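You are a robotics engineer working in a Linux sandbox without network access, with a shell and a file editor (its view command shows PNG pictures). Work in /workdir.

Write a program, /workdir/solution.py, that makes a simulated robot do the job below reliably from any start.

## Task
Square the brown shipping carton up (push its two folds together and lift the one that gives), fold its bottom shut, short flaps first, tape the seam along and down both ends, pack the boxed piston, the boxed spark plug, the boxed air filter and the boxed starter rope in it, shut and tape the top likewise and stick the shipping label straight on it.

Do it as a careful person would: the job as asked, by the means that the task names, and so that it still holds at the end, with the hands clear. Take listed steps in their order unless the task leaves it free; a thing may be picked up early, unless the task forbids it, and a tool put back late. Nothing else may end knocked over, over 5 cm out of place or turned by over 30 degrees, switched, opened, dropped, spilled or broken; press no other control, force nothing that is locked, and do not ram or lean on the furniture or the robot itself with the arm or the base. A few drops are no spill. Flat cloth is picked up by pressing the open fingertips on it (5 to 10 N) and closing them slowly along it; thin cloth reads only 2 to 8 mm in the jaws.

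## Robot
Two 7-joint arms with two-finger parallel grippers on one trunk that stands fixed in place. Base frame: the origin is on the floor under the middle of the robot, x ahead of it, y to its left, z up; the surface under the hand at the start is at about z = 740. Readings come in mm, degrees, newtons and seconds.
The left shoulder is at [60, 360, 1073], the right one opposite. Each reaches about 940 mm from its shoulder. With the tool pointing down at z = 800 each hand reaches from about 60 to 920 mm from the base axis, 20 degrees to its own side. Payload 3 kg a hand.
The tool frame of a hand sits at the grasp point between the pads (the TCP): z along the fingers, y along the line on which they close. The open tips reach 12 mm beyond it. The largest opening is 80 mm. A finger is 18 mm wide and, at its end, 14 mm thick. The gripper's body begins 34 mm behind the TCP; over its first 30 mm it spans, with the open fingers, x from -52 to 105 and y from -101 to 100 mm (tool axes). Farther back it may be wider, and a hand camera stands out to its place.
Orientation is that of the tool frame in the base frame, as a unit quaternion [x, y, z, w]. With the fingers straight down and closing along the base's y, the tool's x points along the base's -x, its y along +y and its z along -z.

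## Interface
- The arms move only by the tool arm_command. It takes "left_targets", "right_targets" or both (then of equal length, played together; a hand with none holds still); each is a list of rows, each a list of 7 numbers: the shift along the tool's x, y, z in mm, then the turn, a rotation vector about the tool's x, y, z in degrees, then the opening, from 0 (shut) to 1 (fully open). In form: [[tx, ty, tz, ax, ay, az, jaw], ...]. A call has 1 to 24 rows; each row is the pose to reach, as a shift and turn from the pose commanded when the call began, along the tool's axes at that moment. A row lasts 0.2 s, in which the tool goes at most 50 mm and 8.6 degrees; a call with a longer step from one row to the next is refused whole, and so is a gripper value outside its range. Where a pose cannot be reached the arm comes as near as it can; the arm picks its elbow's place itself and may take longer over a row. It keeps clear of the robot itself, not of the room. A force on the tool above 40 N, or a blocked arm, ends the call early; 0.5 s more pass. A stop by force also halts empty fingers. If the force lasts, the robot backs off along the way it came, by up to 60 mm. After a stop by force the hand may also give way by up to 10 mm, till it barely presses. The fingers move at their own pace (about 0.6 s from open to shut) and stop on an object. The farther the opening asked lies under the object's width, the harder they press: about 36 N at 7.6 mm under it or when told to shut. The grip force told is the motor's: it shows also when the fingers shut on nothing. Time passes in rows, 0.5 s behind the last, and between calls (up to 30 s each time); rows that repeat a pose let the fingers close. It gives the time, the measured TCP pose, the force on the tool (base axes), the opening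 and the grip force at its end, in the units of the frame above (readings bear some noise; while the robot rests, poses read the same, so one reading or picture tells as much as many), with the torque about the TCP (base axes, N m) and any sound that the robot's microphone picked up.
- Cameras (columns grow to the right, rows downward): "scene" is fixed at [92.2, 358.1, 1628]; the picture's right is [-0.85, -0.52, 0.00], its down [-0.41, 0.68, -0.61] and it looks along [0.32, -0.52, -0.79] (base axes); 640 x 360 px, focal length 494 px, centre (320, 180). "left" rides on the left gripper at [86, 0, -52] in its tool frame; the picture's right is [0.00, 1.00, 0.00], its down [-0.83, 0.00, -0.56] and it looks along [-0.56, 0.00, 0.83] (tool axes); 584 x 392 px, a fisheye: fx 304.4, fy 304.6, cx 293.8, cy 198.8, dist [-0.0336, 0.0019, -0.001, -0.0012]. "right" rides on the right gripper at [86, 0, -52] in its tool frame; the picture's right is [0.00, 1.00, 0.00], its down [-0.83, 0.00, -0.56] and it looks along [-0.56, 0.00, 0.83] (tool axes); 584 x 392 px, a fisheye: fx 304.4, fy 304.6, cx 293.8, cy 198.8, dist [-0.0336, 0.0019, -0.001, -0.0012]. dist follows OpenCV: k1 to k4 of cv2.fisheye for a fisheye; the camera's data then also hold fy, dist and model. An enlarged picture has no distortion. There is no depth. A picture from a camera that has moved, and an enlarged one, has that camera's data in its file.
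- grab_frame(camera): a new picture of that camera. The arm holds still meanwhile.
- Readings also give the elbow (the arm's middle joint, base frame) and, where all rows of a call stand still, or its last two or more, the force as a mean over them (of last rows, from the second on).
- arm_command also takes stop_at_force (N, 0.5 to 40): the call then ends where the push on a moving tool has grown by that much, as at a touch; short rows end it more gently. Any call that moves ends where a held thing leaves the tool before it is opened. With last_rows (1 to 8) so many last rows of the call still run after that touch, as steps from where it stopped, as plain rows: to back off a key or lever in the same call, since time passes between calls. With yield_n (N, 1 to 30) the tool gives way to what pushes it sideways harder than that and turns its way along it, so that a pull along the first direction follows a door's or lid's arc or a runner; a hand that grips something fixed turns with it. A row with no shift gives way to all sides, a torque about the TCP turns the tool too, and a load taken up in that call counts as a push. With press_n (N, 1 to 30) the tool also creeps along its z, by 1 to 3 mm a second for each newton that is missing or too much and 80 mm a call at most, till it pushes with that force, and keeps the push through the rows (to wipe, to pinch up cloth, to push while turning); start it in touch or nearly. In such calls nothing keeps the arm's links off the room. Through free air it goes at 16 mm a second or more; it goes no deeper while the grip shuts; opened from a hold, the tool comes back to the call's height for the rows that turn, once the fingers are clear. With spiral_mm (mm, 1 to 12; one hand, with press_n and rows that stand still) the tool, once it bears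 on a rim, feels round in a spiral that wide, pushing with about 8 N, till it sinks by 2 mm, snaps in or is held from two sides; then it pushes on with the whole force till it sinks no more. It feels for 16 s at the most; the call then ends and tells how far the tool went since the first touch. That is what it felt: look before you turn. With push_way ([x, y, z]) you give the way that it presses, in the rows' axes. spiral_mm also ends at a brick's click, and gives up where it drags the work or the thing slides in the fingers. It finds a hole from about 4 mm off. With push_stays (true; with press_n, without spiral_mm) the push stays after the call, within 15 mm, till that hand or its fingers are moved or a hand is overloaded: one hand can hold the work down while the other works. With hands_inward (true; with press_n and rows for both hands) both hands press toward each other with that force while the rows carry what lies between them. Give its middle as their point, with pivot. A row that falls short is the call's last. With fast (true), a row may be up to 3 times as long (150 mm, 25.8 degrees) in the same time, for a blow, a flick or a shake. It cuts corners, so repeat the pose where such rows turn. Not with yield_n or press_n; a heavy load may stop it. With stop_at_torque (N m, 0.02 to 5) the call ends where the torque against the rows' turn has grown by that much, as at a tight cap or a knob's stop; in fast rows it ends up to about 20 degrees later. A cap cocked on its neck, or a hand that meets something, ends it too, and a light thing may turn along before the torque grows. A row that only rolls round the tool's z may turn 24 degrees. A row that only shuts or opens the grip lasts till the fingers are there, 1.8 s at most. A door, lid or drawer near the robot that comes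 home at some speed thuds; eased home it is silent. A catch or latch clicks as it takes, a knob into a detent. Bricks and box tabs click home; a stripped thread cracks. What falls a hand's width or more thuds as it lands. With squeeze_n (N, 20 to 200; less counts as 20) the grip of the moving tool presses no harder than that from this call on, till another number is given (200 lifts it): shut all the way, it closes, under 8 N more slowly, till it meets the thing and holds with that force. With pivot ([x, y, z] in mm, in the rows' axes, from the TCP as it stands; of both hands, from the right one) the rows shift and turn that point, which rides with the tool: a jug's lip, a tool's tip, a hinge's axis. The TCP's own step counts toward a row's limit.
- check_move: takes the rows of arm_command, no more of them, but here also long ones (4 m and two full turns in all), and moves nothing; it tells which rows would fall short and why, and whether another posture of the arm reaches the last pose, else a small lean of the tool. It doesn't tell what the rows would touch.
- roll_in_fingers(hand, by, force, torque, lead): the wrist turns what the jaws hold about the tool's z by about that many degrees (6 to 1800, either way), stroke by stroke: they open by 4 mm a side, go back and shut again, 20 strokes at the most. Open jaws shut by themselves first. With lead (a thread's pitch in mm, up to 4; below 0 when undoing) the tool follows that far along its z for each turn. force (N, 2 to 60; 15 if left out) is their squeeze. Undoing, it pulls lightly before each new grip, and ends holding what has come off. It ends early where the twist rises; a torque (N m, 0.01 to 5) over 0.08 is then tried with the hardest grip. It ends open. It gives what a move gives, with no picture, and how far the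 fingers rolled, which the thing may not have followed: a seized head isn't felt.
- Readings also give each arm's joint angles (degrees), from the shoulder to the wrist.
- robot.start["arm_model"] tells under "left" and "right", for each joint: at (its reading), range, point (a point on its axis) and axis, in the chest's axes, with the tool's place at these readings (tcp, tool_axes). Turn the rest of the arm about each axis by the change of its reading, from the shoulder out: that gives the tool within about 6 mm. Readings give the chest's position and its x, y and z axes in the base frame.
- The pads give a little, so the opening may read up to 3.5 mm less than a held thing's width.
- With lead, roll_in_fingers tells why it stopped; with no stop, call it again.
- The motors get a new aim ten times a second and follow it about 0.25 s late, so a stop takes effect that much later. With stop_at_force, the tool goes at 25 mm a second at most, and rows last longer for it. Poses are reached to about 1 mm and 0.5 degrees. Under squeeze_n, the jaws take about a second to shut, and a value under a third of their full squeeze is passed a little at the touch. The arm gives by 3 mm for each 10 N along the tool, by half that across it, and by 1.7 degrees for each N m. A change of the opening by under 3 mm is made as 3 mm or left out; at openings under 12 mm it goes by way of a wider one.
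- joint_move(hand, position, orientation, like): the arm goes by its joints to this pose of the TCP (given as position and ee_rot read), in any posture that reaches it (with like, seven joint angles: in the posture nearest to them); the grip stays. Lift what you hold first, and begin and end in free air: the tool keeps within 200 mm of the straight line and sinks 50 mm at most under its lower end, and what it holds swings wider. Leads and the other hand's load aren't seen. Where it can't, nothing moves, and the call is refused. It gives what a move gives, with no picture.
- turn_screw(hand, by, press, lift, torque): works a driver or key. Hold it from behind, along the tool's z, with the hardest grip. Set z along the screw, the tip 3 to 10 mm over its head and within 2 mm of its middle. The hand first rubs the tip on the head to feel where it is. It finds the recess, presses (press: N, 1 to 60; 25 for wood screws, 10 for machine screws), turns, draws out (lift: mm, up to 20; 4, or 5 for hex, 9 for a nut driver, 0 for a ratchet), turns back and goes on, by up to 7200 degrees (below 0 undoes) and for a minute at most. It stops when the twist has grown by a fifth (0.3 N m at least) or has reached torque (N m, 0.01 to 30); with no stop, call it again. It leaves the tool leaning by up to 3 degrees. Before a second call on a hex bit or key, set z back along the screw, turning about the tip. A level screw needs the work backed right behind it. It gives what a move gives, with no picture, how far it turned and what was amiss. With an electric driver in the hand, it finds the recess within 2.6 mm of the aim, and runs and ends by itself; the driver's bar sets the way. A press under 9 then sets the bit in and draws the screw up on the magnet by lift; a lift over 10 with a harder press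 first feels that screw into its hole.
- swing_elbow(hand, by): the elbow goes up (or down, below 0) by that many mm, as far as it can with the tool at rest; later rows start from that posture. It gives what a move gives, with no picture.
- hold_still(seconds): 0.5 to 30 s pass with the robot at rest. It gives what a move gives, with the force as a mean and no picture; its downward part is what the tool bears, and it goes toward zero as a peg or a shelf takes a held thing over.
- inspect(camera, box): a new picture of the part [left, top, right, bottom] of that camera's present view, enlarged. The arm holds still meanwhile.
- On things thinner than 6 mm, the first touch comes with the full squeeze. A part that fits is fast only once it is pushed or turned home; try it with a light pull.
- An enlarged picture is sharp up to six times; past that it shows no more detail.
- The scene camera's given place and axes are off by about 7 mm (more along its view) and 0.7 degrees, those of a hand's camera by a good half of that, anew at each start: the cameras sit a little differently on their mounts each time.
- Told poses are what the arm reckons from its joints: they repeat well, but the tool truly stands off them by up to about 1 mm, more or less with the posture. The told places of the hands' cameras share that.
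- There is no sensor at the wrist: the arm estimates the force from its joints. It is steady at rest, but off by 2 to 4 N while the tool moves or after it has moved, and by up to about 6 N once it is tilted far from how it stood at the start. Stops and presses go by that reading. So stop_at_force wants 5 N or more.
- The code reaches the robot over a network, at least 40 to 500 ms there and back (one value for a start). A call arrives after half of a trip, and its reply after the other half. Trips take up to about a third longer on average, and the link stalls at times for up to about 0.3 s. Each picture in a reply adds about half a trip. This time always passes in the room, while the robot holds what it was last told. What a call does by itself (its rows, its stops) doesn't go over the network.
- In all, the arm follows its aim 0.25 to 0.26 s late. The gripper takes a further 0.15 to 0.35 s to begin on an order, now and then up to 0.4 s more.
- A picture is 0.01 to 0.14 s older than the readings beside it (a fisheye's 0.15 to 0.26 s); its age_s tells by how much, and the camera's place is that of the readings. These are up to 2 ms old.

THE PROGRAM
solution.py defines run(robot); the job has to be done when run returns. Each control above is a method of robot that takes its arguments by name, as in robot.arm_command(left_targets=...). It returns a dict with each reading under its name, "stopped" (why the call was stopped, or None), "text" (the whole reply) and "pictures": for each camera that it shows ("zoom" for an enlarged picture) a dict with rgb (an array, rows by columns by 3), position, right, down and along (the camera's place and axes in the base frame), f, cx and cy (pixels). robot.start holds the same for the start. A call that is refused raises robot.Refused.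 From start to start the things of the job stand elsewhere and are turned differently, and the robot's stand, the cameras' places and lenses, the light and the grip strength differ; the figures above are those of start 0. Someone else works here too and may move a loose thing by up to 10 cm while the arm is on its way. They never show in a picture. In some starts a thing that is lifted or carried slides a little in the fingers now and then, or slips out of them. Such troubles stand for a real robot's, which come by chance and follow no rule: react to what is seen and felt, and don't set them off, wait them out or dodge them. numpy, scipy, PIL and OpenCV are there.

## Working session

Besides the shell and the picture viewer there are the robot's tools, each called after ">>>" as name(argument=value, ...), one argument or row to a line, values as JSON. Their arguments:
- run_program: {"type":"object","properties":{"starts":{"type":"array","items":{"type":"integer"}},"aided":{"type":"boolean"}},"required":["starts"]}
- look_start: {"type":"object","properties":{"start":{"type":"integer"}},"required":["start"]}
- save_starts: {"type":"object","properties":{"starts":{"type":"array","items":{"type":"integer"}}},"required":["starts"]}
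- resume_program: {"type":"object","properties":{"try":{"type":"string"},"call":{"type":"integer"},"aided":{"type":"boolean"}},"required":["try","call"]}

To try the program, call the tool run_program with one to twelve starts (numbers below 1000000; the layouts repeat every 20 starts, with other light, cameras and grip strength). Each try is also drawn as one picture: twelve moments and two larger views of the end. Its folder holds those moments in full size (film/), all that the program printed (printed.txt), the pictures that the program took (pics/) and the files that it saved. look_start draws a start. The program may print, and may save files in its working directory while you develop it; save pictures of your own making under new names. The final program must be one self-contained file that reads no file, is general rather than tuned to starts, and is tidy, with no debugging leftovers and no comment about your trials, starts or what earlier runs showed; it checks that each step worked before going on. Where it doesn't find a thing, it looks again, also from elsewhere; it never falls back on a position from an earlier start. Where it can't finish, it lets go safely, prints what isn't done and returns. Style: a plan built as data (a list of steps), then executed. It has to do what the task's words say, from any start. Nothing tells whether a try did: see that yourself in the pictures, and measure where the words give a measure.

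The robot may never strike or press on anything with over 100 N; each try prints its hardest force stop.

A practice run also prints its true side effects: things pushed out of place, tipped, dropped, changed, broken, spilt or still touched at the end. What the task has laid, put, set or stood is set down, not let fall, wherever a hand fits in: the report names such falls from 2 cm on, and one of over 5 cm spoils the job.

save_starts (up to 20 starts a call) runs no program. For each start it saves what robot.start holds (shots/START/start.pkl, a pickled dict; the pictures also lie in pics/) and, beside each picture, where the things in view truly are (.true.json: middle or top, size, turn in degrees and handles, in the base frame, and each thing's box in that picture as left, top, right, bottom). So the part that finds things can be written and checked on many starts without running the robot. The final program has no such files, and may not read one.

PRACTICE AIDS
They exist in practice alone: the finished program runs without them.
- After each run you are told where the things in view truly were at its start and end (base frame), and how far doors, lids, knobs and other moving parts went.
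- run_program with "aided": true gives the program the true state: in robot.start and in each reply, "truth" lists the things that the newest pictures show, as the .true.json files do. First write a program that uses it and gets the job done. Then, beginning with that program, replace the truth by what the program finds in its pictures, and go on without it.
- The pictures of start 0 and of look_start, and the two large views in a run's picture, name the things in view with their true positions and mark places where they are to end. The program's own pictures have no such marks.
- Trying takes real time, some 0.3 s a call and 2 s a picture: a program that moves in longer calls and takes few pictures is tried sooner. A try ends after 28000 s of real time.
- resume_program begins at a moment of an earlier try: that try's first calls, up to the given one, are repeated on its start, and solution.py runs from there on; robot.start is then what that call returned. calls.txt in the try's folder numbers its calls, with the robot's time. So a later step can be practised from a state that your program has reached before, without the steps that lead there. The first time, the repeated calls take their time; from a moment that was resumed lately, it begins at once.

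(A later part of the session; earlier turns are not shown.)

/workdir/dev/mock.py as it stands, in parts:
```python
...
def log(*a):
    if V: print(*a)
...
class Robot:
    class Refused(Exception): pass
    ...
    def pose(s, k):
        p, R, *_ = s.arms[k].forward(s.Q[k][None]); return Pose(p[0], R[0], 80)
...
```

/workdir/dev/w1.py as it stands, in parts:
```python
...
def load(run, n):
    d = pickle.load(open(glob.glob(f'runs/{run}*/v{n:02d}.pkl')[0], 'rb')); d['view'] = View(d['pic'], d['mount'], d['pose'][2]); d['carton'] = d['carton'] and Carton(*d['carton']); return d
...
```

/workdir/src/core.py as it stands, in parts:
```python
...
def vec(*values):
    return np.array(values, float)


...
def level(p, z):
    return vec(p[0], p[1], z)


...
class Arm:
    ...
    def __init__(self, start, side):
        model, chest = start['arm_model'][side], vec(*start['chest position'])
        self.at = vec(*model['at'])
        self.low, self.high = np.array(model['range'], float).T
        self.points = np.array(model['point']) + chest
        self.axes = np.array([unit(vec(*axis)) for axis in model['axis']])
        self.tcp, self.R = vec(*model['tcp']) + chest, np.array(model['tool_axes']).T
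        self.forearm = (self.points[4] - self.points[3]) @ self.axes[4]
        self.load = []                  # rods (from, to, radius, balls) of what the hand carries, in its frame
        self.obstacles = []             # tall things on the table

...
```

```bash
cd /workdir; cat > tmp/ends.py <<'E'
"""usage: tmp/ends.py RUN: the program's own pictures of the taped ends, and the last view of the top"""
import sys, glob, json, numpy as np, cv2
from PIL import Image
rows=[]
for d in sorted(glob.glob(f'/workdir/runs/{sys.argv[1]}*')):
    if sys.argv[2:] and d[-3:] not in sys.argv[2:]: continue
    J=[(f,json.load(open(f))) for f in sorted(glob.glob(d+'/pics/*.json')) if 'true' not in f]
    calls=len(open(d+'/calls.txt').readlines())
    ends=[f for f,j in J[10:] if 1130<j['position'][2]<1175 and -.85<j['along'][2]<-.6 and 'scene' not in f]
    ims=[]
    for f in ends[:2]+ends[-2:]:
        ims.append(np.array(Image.open(f[:-4]+'png').convert('RGB').crop((219,120,369,270)).resize((150,150))))
    ims=[np.clip(i*1.3,0,255).astype(np.uint8) for i in ims]+[np.zeros((150,150,3),np.uint8)]*(4-len(ims))
    ims.append(np.array(Image.open(J[-1][0][:-4]+'png').convert('RGB').crop((204,100,384,280)).resize((150,150),Image.LANCZOS)))
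    r=np.hstack(ims).copy(); cv2.putText(r,f'{d[-3:]} n{len(ends)}',(2,12),0,.45,(255,255,0)); rows.append(r)
if len(rows)%2: rows.append(rows[0]*0)
h=len(rows)//2
Image.fromarray(np.hstack([np.vstack(rows[:h]),np.full((150*h,6,3),255,np.uint8),np.vstack(rows[h:])])).save('/workdir/tmp/a.png')
E
python3 tmp/ends.py 101
```

```text
(no output)
```

View /workdir/tmp/a.png

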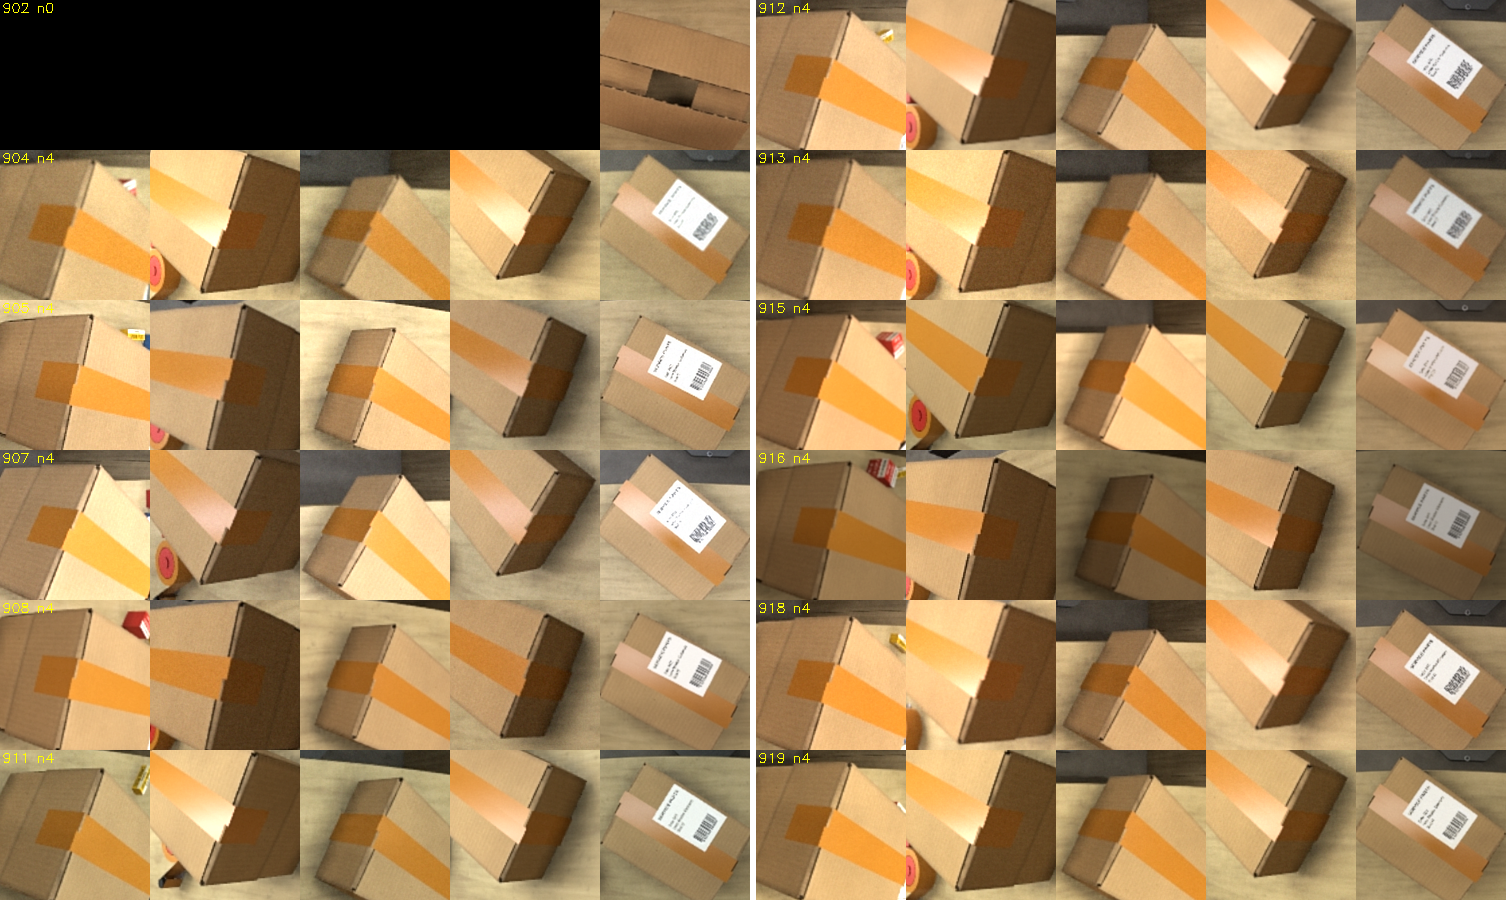

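```bash
cd /workdir; cat > tmp/plan.py <<'E'
def find_folded_carton(views, guess, reach): return guess._replace(c=level(vec(443,-195.5,0), guess.c[2]), yaw=float(os.environ.get('YAW', 257)))
_jm = Robot.joint_move
def joint_move(s, hand, position, orientation, like):
    if hand == 'left' and 'tape the' in s.step and like[0] > 30 and (os.environ.get('ALL') or np.linalg.norm(s.pose(hand).p - position) > 200): log('refused'); raise s.Refused('no')
    return _jm(s, hand, position, orientation, like)
Robot.joint_move = joint_move
E
(V=1 B=8 python3 dev/mock.py 2 2>&1 | tail -9) & (ALL=1 V=1 B=8 python3 dev/mock.py 2 2>&1 | tail -9 > tmp/m3); wait; cat tmp/m3; rm tmp/plan.py; src/mk
```

```text
    jm right [ -50.   38.  103.  105.   25.  105. -101.]
       6: mast=13 other=18 sing=19 other=6 mast=18 other=6 q0=[ 56.   0.  18. 125.  -2.  29.   5.]
refused
    jm left [ 56.   0.  18. 125.  -2.  29.   5.]
    jm left [-12. -35.  18. 142.  11.  72.  -0.]
    jm right [-135.   62.  135.  127.  -43.   77. -172.]
    jm right [ 18.  -6.   0. 102.   9. 111.  20.]
tapbot[l16 r13 a7 f96 r:feeder203 j6]
2 e230 t413 c161 cpu14
    jm right [ -50.   38.  103.  105.   25.  105. -101.]
       6: mast=13 other=18 sing=19 other=6 mast=18 other=6 q0=[ 56.   0.  18. 125.  -2.  29.   5.]
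refused
refused
    jm left [  1. -33.   7. 142.   4.  71.   5.]
    jm right [-135.   62.  135.  127.  -43.   77. -172.]
    jm right [ 18.  -6.   0. 102.   9. 111.  20.]
tapbot[l13 r13 a0 f96 r:feeder203 j5]
2 e230 t411 c161 cpu14
ok 1898 lines
```

>>> run_program(
  starts=[902,922,942,900,901,903,906,909,910,914,917,920],
  aided=true,
)

```text
start 902: the program ran to its end; ended at 1514 s after 632 calls; force stops 0; side effects: none; picture: runs/102_start902/film.png
truly, at the start (base frame, mm): brown shipping carton middle [400.0, -113.0, 742.0], turned -81.0 degrees; boxed piston middle [337.0, 72.0, 768.0], turned -147.0 degrees; brown shipping carton inside top [356.0, -120.0, 828.0], turned -81.0 degrees; boxed spark plug middle [286.0, 224.0, 753.0], turned -74.0 degrees; boxed air filter middle [413.0, 319.0, 757.0], turned -176.0 degrees; boxed starter rope middle [450.0, 114.0, 755.0], turned 18.0 degrees; shipping label middle [567.0, 167.0, 815.0], turned -97.0 degrees; carton leaflet middle [759.0, -203.0, 873.0], turned -102.0 degrees; brown shipping carton back top flap middle [519.0, -266.0, 752.0], turned to 0.0 degrees (shut 90.0, open 0.0); brown shipping carton front top flap middle [492.0, -98.0, 742.0], turned to 0.0 degrees (shut 90.0, open 0.0); brown shipping carton left top flap middle [483.0, -64.0, 749.0], turned to 0.0 degrees (shut 90.0, open 0.0); brown shipping carton back wall middle [426.0, -280.0, 752.0], turned to 178.0 degrees (shut 90.0, open 0.0); label feeder middle [593.0, 164.0, 777.0], turned -97.0 degrees; brown shipping carton left wall middle [394.0, -78.0, 749.0], turned to 2.0 degrees (shut 90.0, open 0.0); brown shipping carton back bottom flap middle [334.0, -295.0, 752.0], turned to 0.0 degrees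 (shut 90.0, open 0.0); brown shipping carton front bottom flap middle [307.0, -127.0, 742.0], turned to 0.0 degrees (shut 90.0, open 0.0)
truly, at the end (base frame, mm): brown shipping carton middle [524.0, -229.0, 792.0], turned -113.0 degrees; shipping label middle [402.0, -187.0, 845.0], turned 157.0 degrees; red tape gun middle [448.0, -506.0, 769.0], turned -1.0 degrees; brown shipping carton right top flap middle [410.0, -270.0, 839.0], turned to 90.7 degrees (shut 90.0, open 0.0); brown shipping carton right wall middle [395.0, -311.0, 792.0], turned to 87.8 degrees (shut 90.0, open 0.0); label feeder middle [593.0, 164.0, 777.0], turned -97.0 degrees; brown shipping carton front top flap middle [484.0, -213.0, 843.0], turned to 90.2 degrees (shut 90.0, open 0.0); brown shipping carton back top flap middle [401.0, -184.0, 843.0], turned to 90.2 degrees (shut 90.0, open 0.0)
truly, parts that move: brown shipping carton back top flap turns from 90 (shut) to 0 (open) degrees: 0 at the start, -4.5 to 90.3 on the way, 90.2 at the end; brown shipping carton front top flap turns from 90 (shut) to 0 (open) degrees: 0 at the start, -2.3 to 90.3 on the way, 90.2 at the end; brown shipping carton left top flap turns from 90 (shut) to 0 (open) degrees: 0 at the start, -0.4 to 155.3 on the way, 91.1 at the end; brown shipping carton back wall turns from 90 (shut) to 0 (open) degrees: 178 at the start, 45 to 178 on the way, 92.2 at the end; brown shipping carton left wall turns from 90 (shut) to 0 (open) degrees: 2 at the start, 2 to 135 on the way, 87.8 at the end; brown shipping carton back bottom flap turns from 90 (shut) to 0 (open) degrees: 0 at the start, -1.5 to 90.3 on the way, 90 at the end; brown shipping carton front bottom flap turns from 90 (shut) to 0 (open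) degrees: 0 at the start, -1.8 to 90.3 on the way, 90 at the end; brown shipping carton right top flap turns from 90 (shut) to 0 (open) degrees: -0 at the start, -0 to 154.9 on the way, 90.7 at the end
Trying to tape the bottom: out of reach.
Trying to tape the bottom: the seam is not taped.
Trying to tape the bottom: the left arm finds no way there.
Trying to tape the bottom: the seam is not taped.
done

start 922: the program ran to its end; ended at 1203 s after 588 calls; force stops 0; side effects: none; picture: runs/102_start922/film.png
truly, at the start (base frame, mm): brown shipping carton middle [400.0, -113.0, 742.0], turned -81.0 degrees; boxed piston middle [337.0, 72.0, 768.0], turned -147.0 degrees; brown shipping carton inside top [356.0, -120.0, 828.0], turned -81.0 degrees; boxed spark plug middle [286.0, 224.0, 753.0], turned -74.0 degrees; boxed air filter middle [413.0, 319.0, 757.0], turned -176.0 degrees; boxed starter rope middle [450.0, 114.0, 755.0], turned 18.0 degrees; shipping label middle [567.0, 167.0, 815.0], turned -97.0 degrees; brown shipping carton back top flap middle [519.0, -266.0, 752.0], turned to 0.0 degrees (shut 90.0, open 0.0); carton leaflet middle [759.0, -203.0, 873.0], turned -102.0 degrees; label feeder middle [593.0, 164.0, 777.0], turned -97.0 degrees; brown shipping carton front top flap middle [492.0, -98.0, 742.0], turned to 0.0 degrees (shut 90.0, open 0.0); brown shipping carton back wall middle [426.0, -280.0, 752.0], turned to 178.0 degrees (shut 90.0, open 0.0); brown shipping carton left top flap middle [483.0, -64.0, 749.0], turned to 0.0 degrees (shut 90.0, open 0.0); brown shipping carton left wall middle [394.0, -78.0, 749.0], turned to 2.0 degrees (shut 90.0, open 0.0); brown shipping carton back bottom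 flap middle [334.0, -295.0, 752.0], turned to 0.0 degrees (shut 90.0, open 0.0); brown shipping carton front bottom flap middle [307.0, -127.0, 742.0], turned to 0.0 degrees (shut 90.0, open 0.0)
truly, at the end (base frame, mm): brown shipping carton middle [524.0, -229.0, 792.0], turned -114.0 degrees; shipping label middle [402.0, -178.0, 845.0], turned 157.0 degrees; red tape gun middle [449.0, -508.0, 769.0], turned -1.0 degrees; brown shipping carton right top flap middle [410.0, -268.0, 839.0], turned to 89.9 degrees (shut 90.0, open 0.0); brown shipping carton right wall middle [394.0, -308.0, 792.0], turned to 87.8 degrees (shut 90.0, open 0.0); label feeder middle [593.0, 164.0, 777.0], turned -97.0 degrees; brown shipping carton front top flap middle [484.0, -211.0, 843.0], turned to 90.2 degrees (shut 90.0, open 0.0); brown shipping carton back top flap middle [402.0, -182.0, 843.0], turned to 90.2 degrees (shut 90.0, open 0.0)
truly, parts that move: brown shipping carton back top flap turns from 90 (shut) to 0 (open) degrees: 0 at the start, -3.1 to 90.3 on the way, 90.2 at the end; brown shipping carton front top flap turns from 90 (shut) to 0 (open) degrees: 0 at the start, -2.4 to 90.3 on the way, 90.2 at the end; brown shipping carton back wall turns from 90 (shut) to 0 (open) degrees: 178 at the start, 45 to 178 on the way, 92.2 at the end; brown shipping carton left top flap turns from 90 (shut) to 0 (open) degrees: 0 at the start, -0.4 to 155.3 on the way, 90.2 at the end; brown shipping carton left wall turns from 90 (shut) to 0 (open) degrees: 2 at the start, 2 to 135 on the way, 87.8 at the end; brown shipping carton back bottom flap turns from 90 (shut) to 0 (open) degrees: 0 at the start, -1.4 to 90.3 on the way, 90 at the end; brown shipping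 carton front bottom flap turns from 90 (shut) to 0 (open) degrees: 0 at the start, -1.6 to 90.3 on the way, 90 at the end; brown shipping carton right top flap turns from 90 (shut) to 0 (open) degrees: -0 at the start, -0 to 153.2 on the way, 89.9 at the end
Trying to tape the top: stopped in row 15 (right hand): the held thing left the tool; the commanded pose is now the measured one.
Trying to tape the top: the seam is not taped.
done

start 942: the program ran to its end; ended at 856 s after 420 calls; force stops 0; side effects: none; picture: runs/102_start942/film.png
truly, at the start (base frame, mm): brown shipping carton middle [400.0, -113.0, 742.0], turned -81.0 degrees; boxed piston middle [337.0, 72.0, 768.0], turned -147.0 degrees; brown shipping carton inside top [356.0, -120.0, 828.0], turned -81.0 degrees; boxed spark plug middle [286.0, 224.0, 753.0], turned -74.0 degrees; boxed air filter middle [413.0, 319.0, 757.0], turned -176.0 degrees; boxed starter rope middle [450.0, 114.0, 755.0], turned 18.0 degrees; shipping label middle [567.0, 167.0, 815.0], turned -97.0 degrees; label feeder middle [593.0, 164.0, 777.0], turned -97.0 degrees; brown shipping carton front top flap middle [492.0, -98.0, 742.0], turned to 0.0 degrees (shut 90.0, open 0.0); brown shipping carton left top flap middle [483.0, -64.0, 749.0], turned to 0.0 degrees (shut 90.0, open 0.0); brown shipping carton back top flap middle [519.0, -266.0, 752.0], turned to 0.0 degrees (shut 90.0, open 0.0); carton leaflet middle [759.0, -203.0, 873.0], turned -102.0 degrees; brown shipping carton left wall middle [394.0, -78.0, 749.0], turned to 2.0 degrees (shut 90.0, open 0.0); brown shipping carton back wall middle [426.0, -280.0, 752.0], turned to 178.0 degrees (shut 90.0, open 0.0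); brown shipping carton left bottom flap middle [305.0, -92.0, 749.0], turned to 0.0 degrees (shut 90.0, open 0.0); brown shipping carton front bottom flap middle [307.0, -127.0, 742.0], turned to 0.0 degrees (shut 90.0, open 0.0)
truly, at the end (base frame, mm): brown shipping carton middle [360.0, -171.0, 876.0], turned -106.0 degrees; boxed piston middle [337.0, 72.0, 768.0], turned -147.0 degrees; brown shipping carton inside top [444.0, -195.0, 921.0], turned -106.0 degrees; boxed spark plug middle [286.0, 224.0, 753.0], turned -74.0 degrees; boxed air filter middle [413.0, 319.0, 757.0], turned -176.0 degrees; boxed starter rope middle [450.0, 114.0, 755.0], turned 18.0 degrees; shipping label middle [567.0, 167.0, 815.0], turned -97.0 degrees; brown shipping carton right bottom flap middle [423.0, -274.0, 924.0], turned to 89.2 degrees (shut 90.0, open 0.0); brown shipping carton right wall middle [410.0, -315.0, 876.0], turned to 87.7 degrees (shut 90.0, open 0.0); brown shipping carton back bottom flap middle [493.0, -215.0, 954.0], turned to 51.4 degrees (shut 90.0, open 0.0); brown shipping carton front bottom flap middle [393.0, -180.0, 954.0], turned to 51.5 degrees (shut 90.0, open 0.0); red tape gun middle [446.0, -709.0, 786.0], turned -8.0 degrees; brown shipping carton right top flap middle [410.0, -315.0, 787.0], turned to 0.0 degrees (shut 90.0, open 0.0); brown shipping carton back wall middle [525.0, -224.0, 876.0], turned to 92.3 degrees (shut 90.0, open 0.0); label feeder middle [593.0, 164.0, 777.0], turned -97.0 degrees; brown shipping carton left bottom flap middle [463.0, -122.0, 924.0], turned to 88.9 degrees (shut 90.0, open 0.0)
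truly, parts that move: brown shipping carton front top flap turns from 90 (shut) to 0 (open) degrees: 0 at the start, -2.3 to 6 on the way, 1 at the end; brown shipping carton left top flap turns from 90 (shut) to 0 (open) degrees: 0 at the start, 0 to 0 on the way, 0 at the end; brown shipping carton back top flap turns from 90 (shut) to 0 (open) degrees: 0 at the start, -3.3 to 5.5 on the way, 1.3 at the end; brown shipping carton left wall turns from 90 (shut) to 0 (open) degrees: 2 at the start, 2 to 135 on the way, 87.7 at the end; brown shipping carton back wall turns from 90 (shut) to 0 (open) degrees: 178 at the start, 45 to 178 on the way, 92.3 at the end; brown shipping carton left bottom flap turns from 90 (shut) to 0 (open) degrees: 0 at the start, -0.1 to 155.2 on the way, 88.9 at the end; brown shipping carton front bottom flap turns from 90 (shut) to 0 (open) degrees: 0 at the start, -1.8 to 88.6 on the way, 51.5 at the end; brown shipping carton back bottom flap turns from 90 (shut) to 0 (open) degrees: 0 at the start, -1.4 to 88.3 on the way, 51.4 at the end
Trying to tape the bottom: out of reach.
Trying to tape the bottom: the seam is not taped.
Trying to tape the bottom: the left arm finds no way there.
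Trying to tape the bottom: the seam is not taped.
Trying to tape the bottom: out of reach.
A hand is hindered: stopped in row 20 (right hand): the held thing left the tool; the commanded pose is now the measured one.
A hand is hindered: out of reach.
A hand is hindered: out of reach.
A hand is hindered: out of reach.
Trying to tape the bottom: the seam is not taped.
Trying to tape the bottom: the left arm finds no way there.
Trying to tape the bottom: the seam is not taped.
Trying to tape the bottom: out of reach.
A hand is hindered: stopped in row 15 (right hand): the held thing left the tool; the commanded pose is now the measured one.
Trying to tape the bottom: the seam is not taped.
Trying to tape the bottom: stopped in row 13 (right hand): the held thing left the tool; the commanded pose is now the measured one.
Trying to tape the bottom: the seam is not taped.
GAVE UP tape the bottom

start 900: the program ran to its end; ended at 1256 s after 541 calls; force stops 0; side effects: none; picture: runs/102_start900/film.png
truly, at the start (base frame, mm): brown shipping carton middle [420.0, -132.0, 742.0], turned -89.0 degrees; boxed piston middle [419.0, 200.0, 768.0], turned -29.0 degrees; brown shipping carton inside top [375.0, -134.0, 828.0], turned -89.0 degrees; boxed spark plug middle [392.0, 298.0, 753.0], turned 90.0 degrees; boxed air filter middle [530.0, 92.0, 757.0], turned 147.0 degrees; boxed starter rope middle [361.0, 101.0, 755.0], turned -157.0 degrees; shipping label middle [646.0, 185.0, 815.0], turned -99.0 degrees; carton leaflet middle [779.0, -184.0, 873.0], turned -82.0 degrees; brown shipping carton back top flap middle [518.0, -300.0, 752.0], turned to 0.0 degrees (shut 90.0, open 0.0); brown shipping carton right top flap middle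 [515.0, -335.0, 745.0], turned to -0.0 degrees (shut 90.0, open 0.0); label feeder middle [672.0, 181.0, 777.0], turned -99.0 degrees; brown shipping carton front top flap middle [514.0, -130.0, 742.0], turned to 0.0 degrees (shut 90.0, open 0.0); brown shipping carton left top flap middle [509.0, -95.0, 749.0], turned to 0.0 degrees (shut 90.0, open 0.0); brown shipping carton back wall middle [424.0, -302.0, 752.0], turned to 178.0 degrees (shut 90.0, open 0.0); brown shipping carton right wall middle [425.0, -338.0, 745.0], turned to 2.0 degrees (shut 90.0, open 0.0); brown shipping carton left wall middle [419.0, -97.0, 749.0], turned to 2.0 degrees (shut 90.0, open 0.0)
truly, at the end (base frame, mm): brown shipping carton middle [551.0, -236.0, 792.0], turned -119.0 degrees; shipping label middle [432.0, -181.0, 845.0], turned 152.0 degrees; red tape gun middle [502.0, -507.0, 769.0], turned 0.0 degrees; brown shipping carton right top flap middle [434.0, -265.0, 838.0], turned to 91.2 degrees (shut 90.0, open 0.0); brown shipping carton right wall middle [415.0, -304.0, 792.0], turned to 87.8 degrees (shut 90.0, open 0.0); brown shipping carton front top flap middle [513.0, -215.0, 843.0], turned to 90.2 degrees (shut 90.0, open 0.0); label feeder middle [672.0, 181.0, 777.0], turned -99.0 degrees; brown shipping carton back top flap middle [433.0, -179.0, 843.0], turned to 90.2 degrees (shut 90.0, open 0.0)
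truly, parts that move: brown shipping carton back top flap turns from 90 (shut) to 0 (open) degrees: 0 at the start, -2.8 to 90.3 on the way, 90.2 at the end; brown shipping carton right top flap turns from 90 (shut) to 0 (open) degrees: -0 at the start, -0 to 156 on the way, 91.2 at the end; brown shipping carton front top flap turns from 90 (shut) to 0 (open) degrees: 0 at the start, -2.5 to 90.3 on the way, 90.2 at the end; brown shipping carton left top flap turns from 90 (shut) to 0 (open) degrees: 0 at the start, -0.4 to 153.5 on the way, 90.7 at the end; brown shipping carton back wall turns from 90 (shut) to 0 (open) degrees: 178 at the start, 45 to 178 on the way, 92.2 at the end; brown shipping carton right wall turns from 90 (shut) to 0 (open) degrees: 2 at the start, 2 to 135 on the way, 87.8 at the end; brown shipping carton left wall turns from 90 (shut) to 0 (open) degrees: 2 at the start, 2 to 135 on the way, 87.8 at the end; brown shipping carton back bottom flap turns from 90 (shut) to 0 (open) degrees: 0 at the start, -1.5 to 90.3 on the way, 90 at the end
done

start 901: the program ran to its end; ended at 1126 s after 556 calls; force stops 0; side effects: none; picture: runs/102_start901/film.png
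truly, at the start (base frame, mm): brown shipping carton middle [370.0, -94.0, 742.0], turned -80.0 degrees; boxed piston middle [414.0, 261.0, 768.0], turned 123.0 degrees; brown shipping carton inside top [326.0, -101.0, 828.0], turned -80.0 degrees; boxed spark plug middle [376.0, 151.0, 753.0], turned -75.0 degrees; boxed air filter middle [515.0, 216.0, 757.0], turned -117.0 degrees; boxed starter rope middle [550.0, 36.0, 755.0], turned -71.0 degrees; shipping label middle [659.0, 170.0, 815.0], turned -106.0 degrees; brown shipping carton back top flap middle [492.0, -244.0, 752.0], turned to 0.0 degrees (shut 90.0, open 0.0); brown shipping carton back wall middle [400.0, -261.0, 752.0], turned to 178.0 degrees (shut 90.0, open 0.0); brown shipping carton front top flap middle [462.0, -77.0, 742.0], turned to 0.0 degrees (shut 90.0, open 0.0); brown shipping carton left top flap middle [452.0, -43.0, 749.0], turned to 0.0 degrees (shut 90.0, open 0.0); brown shipping carton back bottom flap middle [307.0, -277.0, 752.0], turned to 0.0 degrees (shut 90.0, open 0.0); brown shipping carton left wall middle [364.0, -59.0, 749.0], turned to 2.0 degrees (shut 90.0, open 0.0); label feeder middle [684.0, 163.0, 777.0], turned -106.0 degrees; brown shipping carton front bottom flap middle [277.0, -110.0, 742.0], turned to 0.0 degrees (shut 90.0, open 0.0); brown shipping carton left bottom flap middle [275.0, -75.0, 749.0], turned to 0.0 degrees (shut 90.0, open 0.0)
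truly, at the end (base frame, mm): brown shipping carton middle [546.0, -235.0, 792.0], turned -117.0 degrees; shipping label middle [430.0, -178.0, 845.0], turned 152.0 degrees; red tape gun middle [500.0, -510.0, 769.0], turned 1.0 degrees; brown shipping carton right top flap middle [430.0, -267.0, 839.0], turned to 89.9 degrees (shut 90.0, open 0.0); brown shipping carton right wall middle [412.0, -306.0, 792.0], turned to 87.8 degrees (shut 90.0, open 0.0); brown shipping carton front top flap middle [508.0, -215.0, 843.0], turned to 90.2 degrees (shut 90.0, open 0.0); brown shipping carton back top flap middle [427.0, -181.0, 843.0], turned to 90.2 degrees (shut 90.0, open 0.0)
truly, parts that move: brown shipping carton back top flap turns from 90 (shut) to 0 (open) degrees: 0 at the start, -2.6 to 90.3 on the way, 90.2 at the end; brown shipping carton back wall turns from 90 (shut) to 0 (open) degrees: 178 at the start, 45 to 178 on the way, 92.2 at the end; brown shipping carton front top flap turns from 90 (shut) to 0 (open) degrees: 0 at the start, -2.4 to 90.3 on the way, 90.2 at the end; brown shipping carton left top flap turns from 90 (shut) to 0 (open) degrees: 0 at the start, -0.6 to 158.6 on the way, 90 at the end; brown shipping carton back bottom flap turns from 90 (shut) to 0 (open) degrees: 0 at the start, -1.5 to 90.3 on the way, 90 at the end; brown shipping carton left wall turns from 90 (shut) to 0 (open) degrees: 2 at the start, 2 to 135 on the way, 87.8 at the end; brown shipping carton front bottom flap turns from 90 (shut) to 0 (open) degrees: 0 at the start, -1.6 to 90.3 on the way, 90 at the end; brown shipping carton left bottom flap turns from 90 (shut) to 0 (open) degrees: 0 at the start, -0.4 to 155.4 on the way, 89.7 at the end
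done

start 903: the program ran to its end; ended at 1173 s after 575 calls; force stops 0; side effects: none; picture: runs/102_start903/film.png
truly, at the start (base frame, mm): brown shipping carton middle [505.0, -54.0, 742.0], turned -82.0 degrees; boxed piston middle [410.0, 161.0, 768.0], turned -121.0 degrees; brown shipping carton inside top [461.0, -61.0, 828.0], turned -82.0 degrees; boxed spark plug middle [431.0, 283.0, 753.0], turned 68.0 degrees; boxed air filter middle [534.0, 198.0, 757.0], turned -176.0 degrees; boxed starter rope middle [553.0, 120.0, 755.0], turned 91.0 degrees; shipping label middle [633.0, 238.0, 815.0], turned -87.0 degrees; brown shipping carton back top flap middle [623.0, -209.0, 752.0], turned to 0.0 degrees (shut 90.0, open 0.0); carton leaflet middle [882.0, -72.0, 873.0], turned -97.0 degrees; label feeder middle [659.0, 240.0, 777.0], turned -87.0 degrees; brown shipping carton front top flap middle [598.0, -41.0, 742.0], turned to 0.0 degrees (shut 90.0, open 0.0); brown shipping carton left top flap middle [589.0, -7.0, 749.0], turned to 0.0 degrees (shut 90.0, open 0.0); brown shipping carton back wall middle [530.0, -223.0, 752.0], turned to 178.0 degrees (shut 90.0, open 0.0); brown shipping carton right wall middle [535.0, -258.0, 745.0], turned to 2.0 degrees (shut 90.0, open 0.0); brown shipping carton left wall middle [500.0, -20.0, 749.0], turned to 2.0 degrees (shut 90.0, open 0.0); brown shipping carton back bottom flap middle [437.0, -236.0, 752.0], turned to 0.0 degrees (shut 90.0, open 0.0)
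truly, at the end (base frame, mm): brown shipping carton middle [566.0, -242.0, 792.0], turned -123.0 degrees; shipping label middle [456.0, -171.0, 845.0], turned 147.0 degrees; brown shipping carton right top flap middle [447.0, -262.0, 839.0], turned to 90.7 degrees (shut 90.0, open 0.0); red tape gun middle [544.0, -458.0, 769.0], turned 1.0 degrees; brown shipping carton right wall middle [425.0, -299.0, 792.0], turned to 87.8 degrees (shut 90.0, open 0.0); label feeder middle [659.0, 240.0, 777.0], turned -87.0 degrees; brown shipping carton front top flap middle [530.0, -218.0, 843.0], turned to 90.2 degrees (shut 90.0, open 0.0); brown shipping carton back top flap middle [454.0, -175.0, 843.0], turned to 90.2 degrees (shut 90.0, open 0.0)
truly, parts that move: brown shipping carton back top flap turns from 90 (shut) to 0 (open) degrees: 0 at the start, -4.1 to 90.3 on the way, 90.2 at the end; brown shipping carton front top flap turns from 90 (shut) to 0 (open) degrees: 0 at the start, -2.3 to 90.3 on the way, 90.2 at the end; brown shipping carton left top flap turns from 90 (shut) to 0 (open) degrees: 0 at the start, -0.5 to 156.4 on the way, 91.2 at the end; brown shipping carton back wall turns from 90 (shut) to 0 (open) degrees: 178 at the start, 45 to 178 on the way, 92.2 at the end; brown shipping carton right wall turns from 90 (shut) to 0 (open) degrees: 2 at the start, 2 to 135 on the way, 87.8 at the end; brown shipping carton left wall turns from 90 (shut) to 0 (open) degrees: 2 at the start, 2 to 135 on the way, 87.8 at the end; brown shipping carton back bottom flap turns from 90 (shut) to 0 (open) degrees: 0 at the start, -1.5 to 90.3 on the way, 90 at the end; brown shipping carton right bottom flap turns from 90 (shut) to 0 (open) degrees: -0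 at the start, -0 to 156.6 on the way, 89.7 at the end
Trying to tape the top: stopped in row 10 (right hand): the held thing left the tool; the commanded pose is now the measured one.
done

start 906: the program ran to its end; ended at 1523 s after 632 calls; force stops 0; side effects: none; picture: runs/102_start906/film.png
truly, at the start (base frame, mm): brown shipping carton middle [477.0, -141.0, 742.0], turned -10.0 degrees; boxed piston middle [421.0, 69.0, 768.0], turned -45.0 degrees; brown shipping carton inside top [470.0, -185.0, 828.0], turned -10.0 degrees; boxed spark plug middle [410.0, 267.0, 753.0], turned -120.0 degrees; boxed air filter middle [545.0, 341.0, 757.0], turned 159.0 degrees; boxed starter rope middle [531.0, 146.0, 755.0], turned -133.0 degrees; shipping label middle [703.0, 159.0, 815.0], turned -86.0 degrees; brown shipping carton back bottom flap middle [628.0, -264.0, 752.0], turned to 0.0 degrees (shut 90.0, open 0.0); brown shipping carton back wall middle [645.0, -172.0, 752.0], turned to 178.0 degrees (shut 90.0, open 0.0); brown shipping carton front bottom flap middle [461.0, -234.0, 742.0], turned to 0.1 degrees (shut 90.0, open 0.0); brown shipping carton left bottom flap middle [427.0, -223.0, 749.0], turned to 0.0 degrees (shut 90.0, open 0.0); brown shipping carton left wall middle [443.0, -135.0, 749.0], turned to 2.0 degrees (shut 90.0, open 0.0); label feeder middle [729.0, 161.0, 777.0], turned -86.0 degrees; brown shipping carton back top flap middle [661.0, -79.0, 752.0], turned to 0.0 degrees (shut 90.0, open 0.0); brown shipping carton right top flap middle [695.0, -89.0, 745.0], turned to 0.3 degrees (shut 90.0, open 0.0); red tape gun middle [544.0, -506.0, 769.0], turned 2.0 degrees
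truly, at the end (base frame, mm): brown shipping carton middle [569.0, -247.0, 792.0], turned -125.0 degrees; shipping label middle [460.0, -179.0, 845.0], turned 145.0 degrees; brown shipping carton right top flap middle [450.0, -264.0, 839.0], turned to 90.8 degrees (shut 90.0, open 0.0); red tape gun middle [546.0, -509.0, 769.0], turned 0.0 degrees; brown shipping carton right wall middle [427.0, -300.0, 792.0], turned to 87.8 degrees (shut 90.0, open 0.0); brown shipping carton front top flap middle [534.0, -222.0, 843.0], turned to 90.2 degrees (shut 90.0, open 0.0); brown shipping carton back top flap middle [458.0, -178.0, 843.0], turned to 90.2 degrees (shut 90.0, open 0.0)
truly, parts that move: brown shipping carton back bottom flap turns from 90 (shut) to 0 (open) degrees: 0 at the start, -1.5 to 90.3 on the way, 90 at the end; brown shipping carton back wall turns from 90 (shut) to 0 (open) degrees: 178 at the start, 45 to 178 on the way, 92.2 at the end; brown shipping carton front bottom flap turns from 90 (shut) to 0 (open) degrees: 0.1 at the start, -1.9 to 90.3 on the way, 90 at the end; brown shipping carton left bottom flap turns from 90 (shut) to 0 (open) degrees: 0 at the start, -0.5 to 156.3 on the way, 89.7 at the end; brown shipping carton left wall turns from 90 (shut) to 0 (open) degrees: 2 at the start, 2 to 135 on the way, 87.8 at the end; brown shipping carton back top flap turns from 90 (shut) to 0 (open) degrees: 0 at the start, -3.4 to 90.3 on the way, 90.2 at the end; brown shipping carton right top flap turns from 90 (shut) to 0 (open) degrees: 0.3 at the start, 0.3 to 154.3 on the way, 90.8 at the end; brown shipping carton left top flap turns from 90 (shut) to 0 (open) degrees: 0 at the start, -0.3 to 157.2 on the way, 92.5 at the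 end
Trying to square the carton up: out of reach.
Trying to square the carton up: the carton does not stay square.
Trying to tape the top: the tape does not take on the carton.
Trying to tape the top: the seam is not taped.
done

start 909: the program ran to its end; ended at 1138 s after 538 calls; force stops 0; side effects: none; picture: runs/102_start909/film.png
truly, at the start (base frame, mm): brown shipping carton middle [602.0, -99.0, 742.0], turned -119.0 degrees; boxed piston middle [660.0, 317.0, 768.0], turned 73.0 degrees; brown shipping carton inside top [563.0, -77.0, 828.0], turned -119.0 degrees; boxed spark plug middle [414.0, 133.0, 753.0], turned -86.0 degrees; boxed air filter middle [653.0, 166.0, 757.0], turned -174.0 degrees; boxed starter rope middle [535.0, 155.0, 755.0], turned 61.0 degrees; shipping label middle [796.0, 69.0, 815.0], turned -52.0 degrees; brown shipping carton back bottom flap middle [438.0, -202.0, 752.0], turned to 0.0 degrees (shut 90.0, open 0.0); brown shipping carton back wall middle [520.0, -247.0, 752.0], turned to 178.0 degrees (shut 90.0, open 0.0); brown shipping carton right bottom flap middle [425.0, -235.0, 745.0], turned to -0.0 degrees (shut 90.0, open 0.0); brown shipping carton front bottom flap middle [520.0, -53.0, 742.0], turned to 0.0 degrees (shut 90.0, open 0.0); brown shipping carton left bottom flap middle [541.0, -24.0, 749.0], turned to 0.0 degrees (shut 90.0, open 0.0); brown shipping carton left wall middle [619.0, -68.0, 749.0], turned to 2.0 degrees (shut 90.0, open 0.0); brown shipping carton back top flap middle [603.0, -293.0, 752.0], turned to 0.0 degrees (shut 90.0, open 0.0); brown shipping carton front top flap middle [685.0, -144.0, 742.0], turned to 0.0 degrees (shut 90.0, open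 0.0); brown shipping carton left top flap middle [698.0, -111.0, 749.0], turned to 0.0 degrees (shut 90.0, open 0.0)
truly, at the end (base frame, mm): brown shipping carton middle [576.0, -242.0, 792.0], turned -127.0 degrees; shipping label middle [470.0, -165.0, 845.0], turned 142.0 degrees; brown shipping carton right top flap middle [456.0, -253.0, 839.0], turned to 90.1 degrees (shut 90.0, open 0.0); brown shipping carton right wall middle [431.0, -289.0, 792.0], turned to 87.7 degrees (shut 90.0, open 0.0); red tape gun middle [598.0, -509.0, 769.0], turned 1.0 degrees; brown shipping carton front top flap middle [542.0, -216.0, 843.0], turned to 90.2 degrees (shut 90.0, open 0.0)
truly, parts that move: brown shipping carton back bottom flap turns from 90 (shut) to 0 (open) degrees: 0 at the start, -1.5 to 90.3 on the way, 90 at the end; brown shipping carton back wall turns from 90 (shut) to 0 (open) degrees: 178 at the start, 45 to 178 on the way, 92.3 at the end; brown shipping carton right bottom flap turns from 90 (shut) to 0 (open) degrees: -0 at the start, -0 to 155.5 on the way, 89.7 at the end; brown shipping carton front bottom flap turns from 90 (shut) to 0 (open) degrees: 0 at the start, -1.1 to 90.3 on the way, 90 at the end; brown shipping carton left bottom flap turns from 90 (shut) to 0 (open) degrees: 0 at the start, 0 to 155.7 on the way, 89.7 at the end; brown shipping carton left wall turns from 90 (shut) to 0 (open) degrees: 2 at the start, 2 to 135 on the way, 87.7 at the end; brown shipping carton back top flap turns from 90 (shut) to 0 (open) degrees: 0 at the start, -3.4 to 90.3 on the way, 90.2 at the end; brown shipping carton front top flap turns from 90 (shut) to 0 (open) degrees: 0 at the start, -1.9 to 90.3 on the way, 90.2 at the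 end
done

start 910: the program ran to its end; ended at 1339 s after 636 calls; force stops 0; side effects: none; picture: runs/102_start910/film.png
truly, at the start (base frame, mm): brown shipping carton middle [494.0, -84.0, 742.0], turned -102.0 degrees; boxed piston middle [482.0, 272.0, 768.0], turned 89.0 degrees; brown shipping carton inside top [451.0, -74.0, 828.0], turned -102.0 degrees; boxed spark plug middle [484.0, 361.0, 753.0], turned -106.0 degrees; boxed air filter middle [555.0, 142.0, 757.0], turned 74.0 degrees; boxed starter rope middle [447.0, 157.0, 755.0], turned -144.0 degrees; shipping label middle [736.0, 59.0, 815.0], turned -90.0 degrees; carton leaflet middle [827.0, -256.0, 873.0], turned -86.0 degrees; brown shipping carton back top flap middle [549.0, -270.0, 752.0], turned to 0.0 degrees (shut 90.0, open 0.0); brown shipping carton front top flap middle [586.0, -104.0, 742.0], turned to 0.0 degrees (shut 90.0, open 0.0); brown shipping carton back wall middle [458.0, -250.0, 752.0], turned to 178.0 degrees (shut 90.0, open 0.0); brown shipping carton left top flap middle [590.0, -69.0, 749.0], turned to 0.0 degrees (shut 90.0, open 0.0); brown shipping carton left wall middle [502.0, -49.0, 749.0], turned to 2.0 degrees (shut 90.0, open 0.0); brown shipping carton back bottom flap middle [366.0, -229.0, 752.0], turned to 0.0 degrees (shut 90.0, open 0.0); red tape gun middle [544.0, -506.0, 769.0], turned 2.0 degrees; label feeder middle [762.0, 59.0, 777.0], turned -90.0 degrees
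truly, at the end (base frame, mm): brown shipping carton middle [575.0, -240.0, 792.0], turned -123.0 degrees; shipping label middle [462.0, -175.0, 845.0], turned 147.0 degrees; red tape gun middle [548.0, -508.0, 769.0], turned 1.0 degrees; brown shipping carton right top flap middle [456.0, -261.0, 838.0], turned to 91.3 degrees (shut 90.0, open 0.0); brown shipping carton right wall middle [434.0, -298.0, 792.0], turned to 87.8 degrees (shut 90.0, open 0.0); brown shipping carton front top flap middle [539.0, -216.0, 843.0], turned to 90.2 degrees (shut 90.0, open 0.0); brown shipping carton back top flap middle [462.0, -175.0, 843.0], turned to 90.2 degrees (shut 90.0, open 0.0)
truly, parts that move: brown shipping carton back top flap turns from 90 (shut) to 0 (open) degrees: 0 at the start, -3.8 to 90.3 on the way, 90.2 at the end; brown shipping carton front top flap turns from 90 (shut) to 0 (open) degrees: 0 at the start, -2 to 90.3 on the way, 90.2 at the end; brown shipping carton back wall turns from 90 (shut) to 0 (open) degrees: 178 at the start, 45 to 178 on the way, 92.2 at the end; brown shipping carton left top flap turns from 90 (shut) to 0 (open) degrees: 0 at the start, -0.3 to 154.4 on the way, 90 at the end; brown shipping carton left wall turns from 90 (shut) to 0 (open) degrees: 2 at the start, 2 to 135 on the way, 87.8 at the end; brown shipping carton back bottom flap turns from 90 (shut) to 0 (open) degrees: 0 at the start, -1.5 to 90.3 on the way, 90 at the end; brown shipping carton front bottom flap turns from 90 (shut) to 0 (open) degrees: 0 at the start, -1.9 to 90.3 on the way, 90 at the end; brown shipping carton left bottom flap turns from 90 (shut) to 0 (open) degrees: 0 at the start, -0.2 to 155.1 on the way, 89.7 at the end
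Trying to pack the piston: stopped in row 1 (left hand): the held thing left the tool; the commanded pose is now the measured one.
Trying to pack the piston: the piston is not in the carton.
Trying to pack the piston: stopped (left hand): the held thing left the tool; the commanded pose is now the measured one.
Trying to pack the piston: the piston is not in the carton.
Trying to pack the spark plug: stopped in row 12 (left hand): the held thing left the tool; the commanded pose is now the measured one.
Trying to pack the spark plug: the spark plug is not in the carton.
Trying to pack the air filter: stopped in row 4 (left hand): the held thing left the tool; the commanded pose is now the measured one.
Trying to pack the air filter: the air filter is not in the carton.
done

start 914: the program ran to its end; ended at 1259 s after 547 calls; force stops 0; side effects: none; picture: runs/102_start914/film.png
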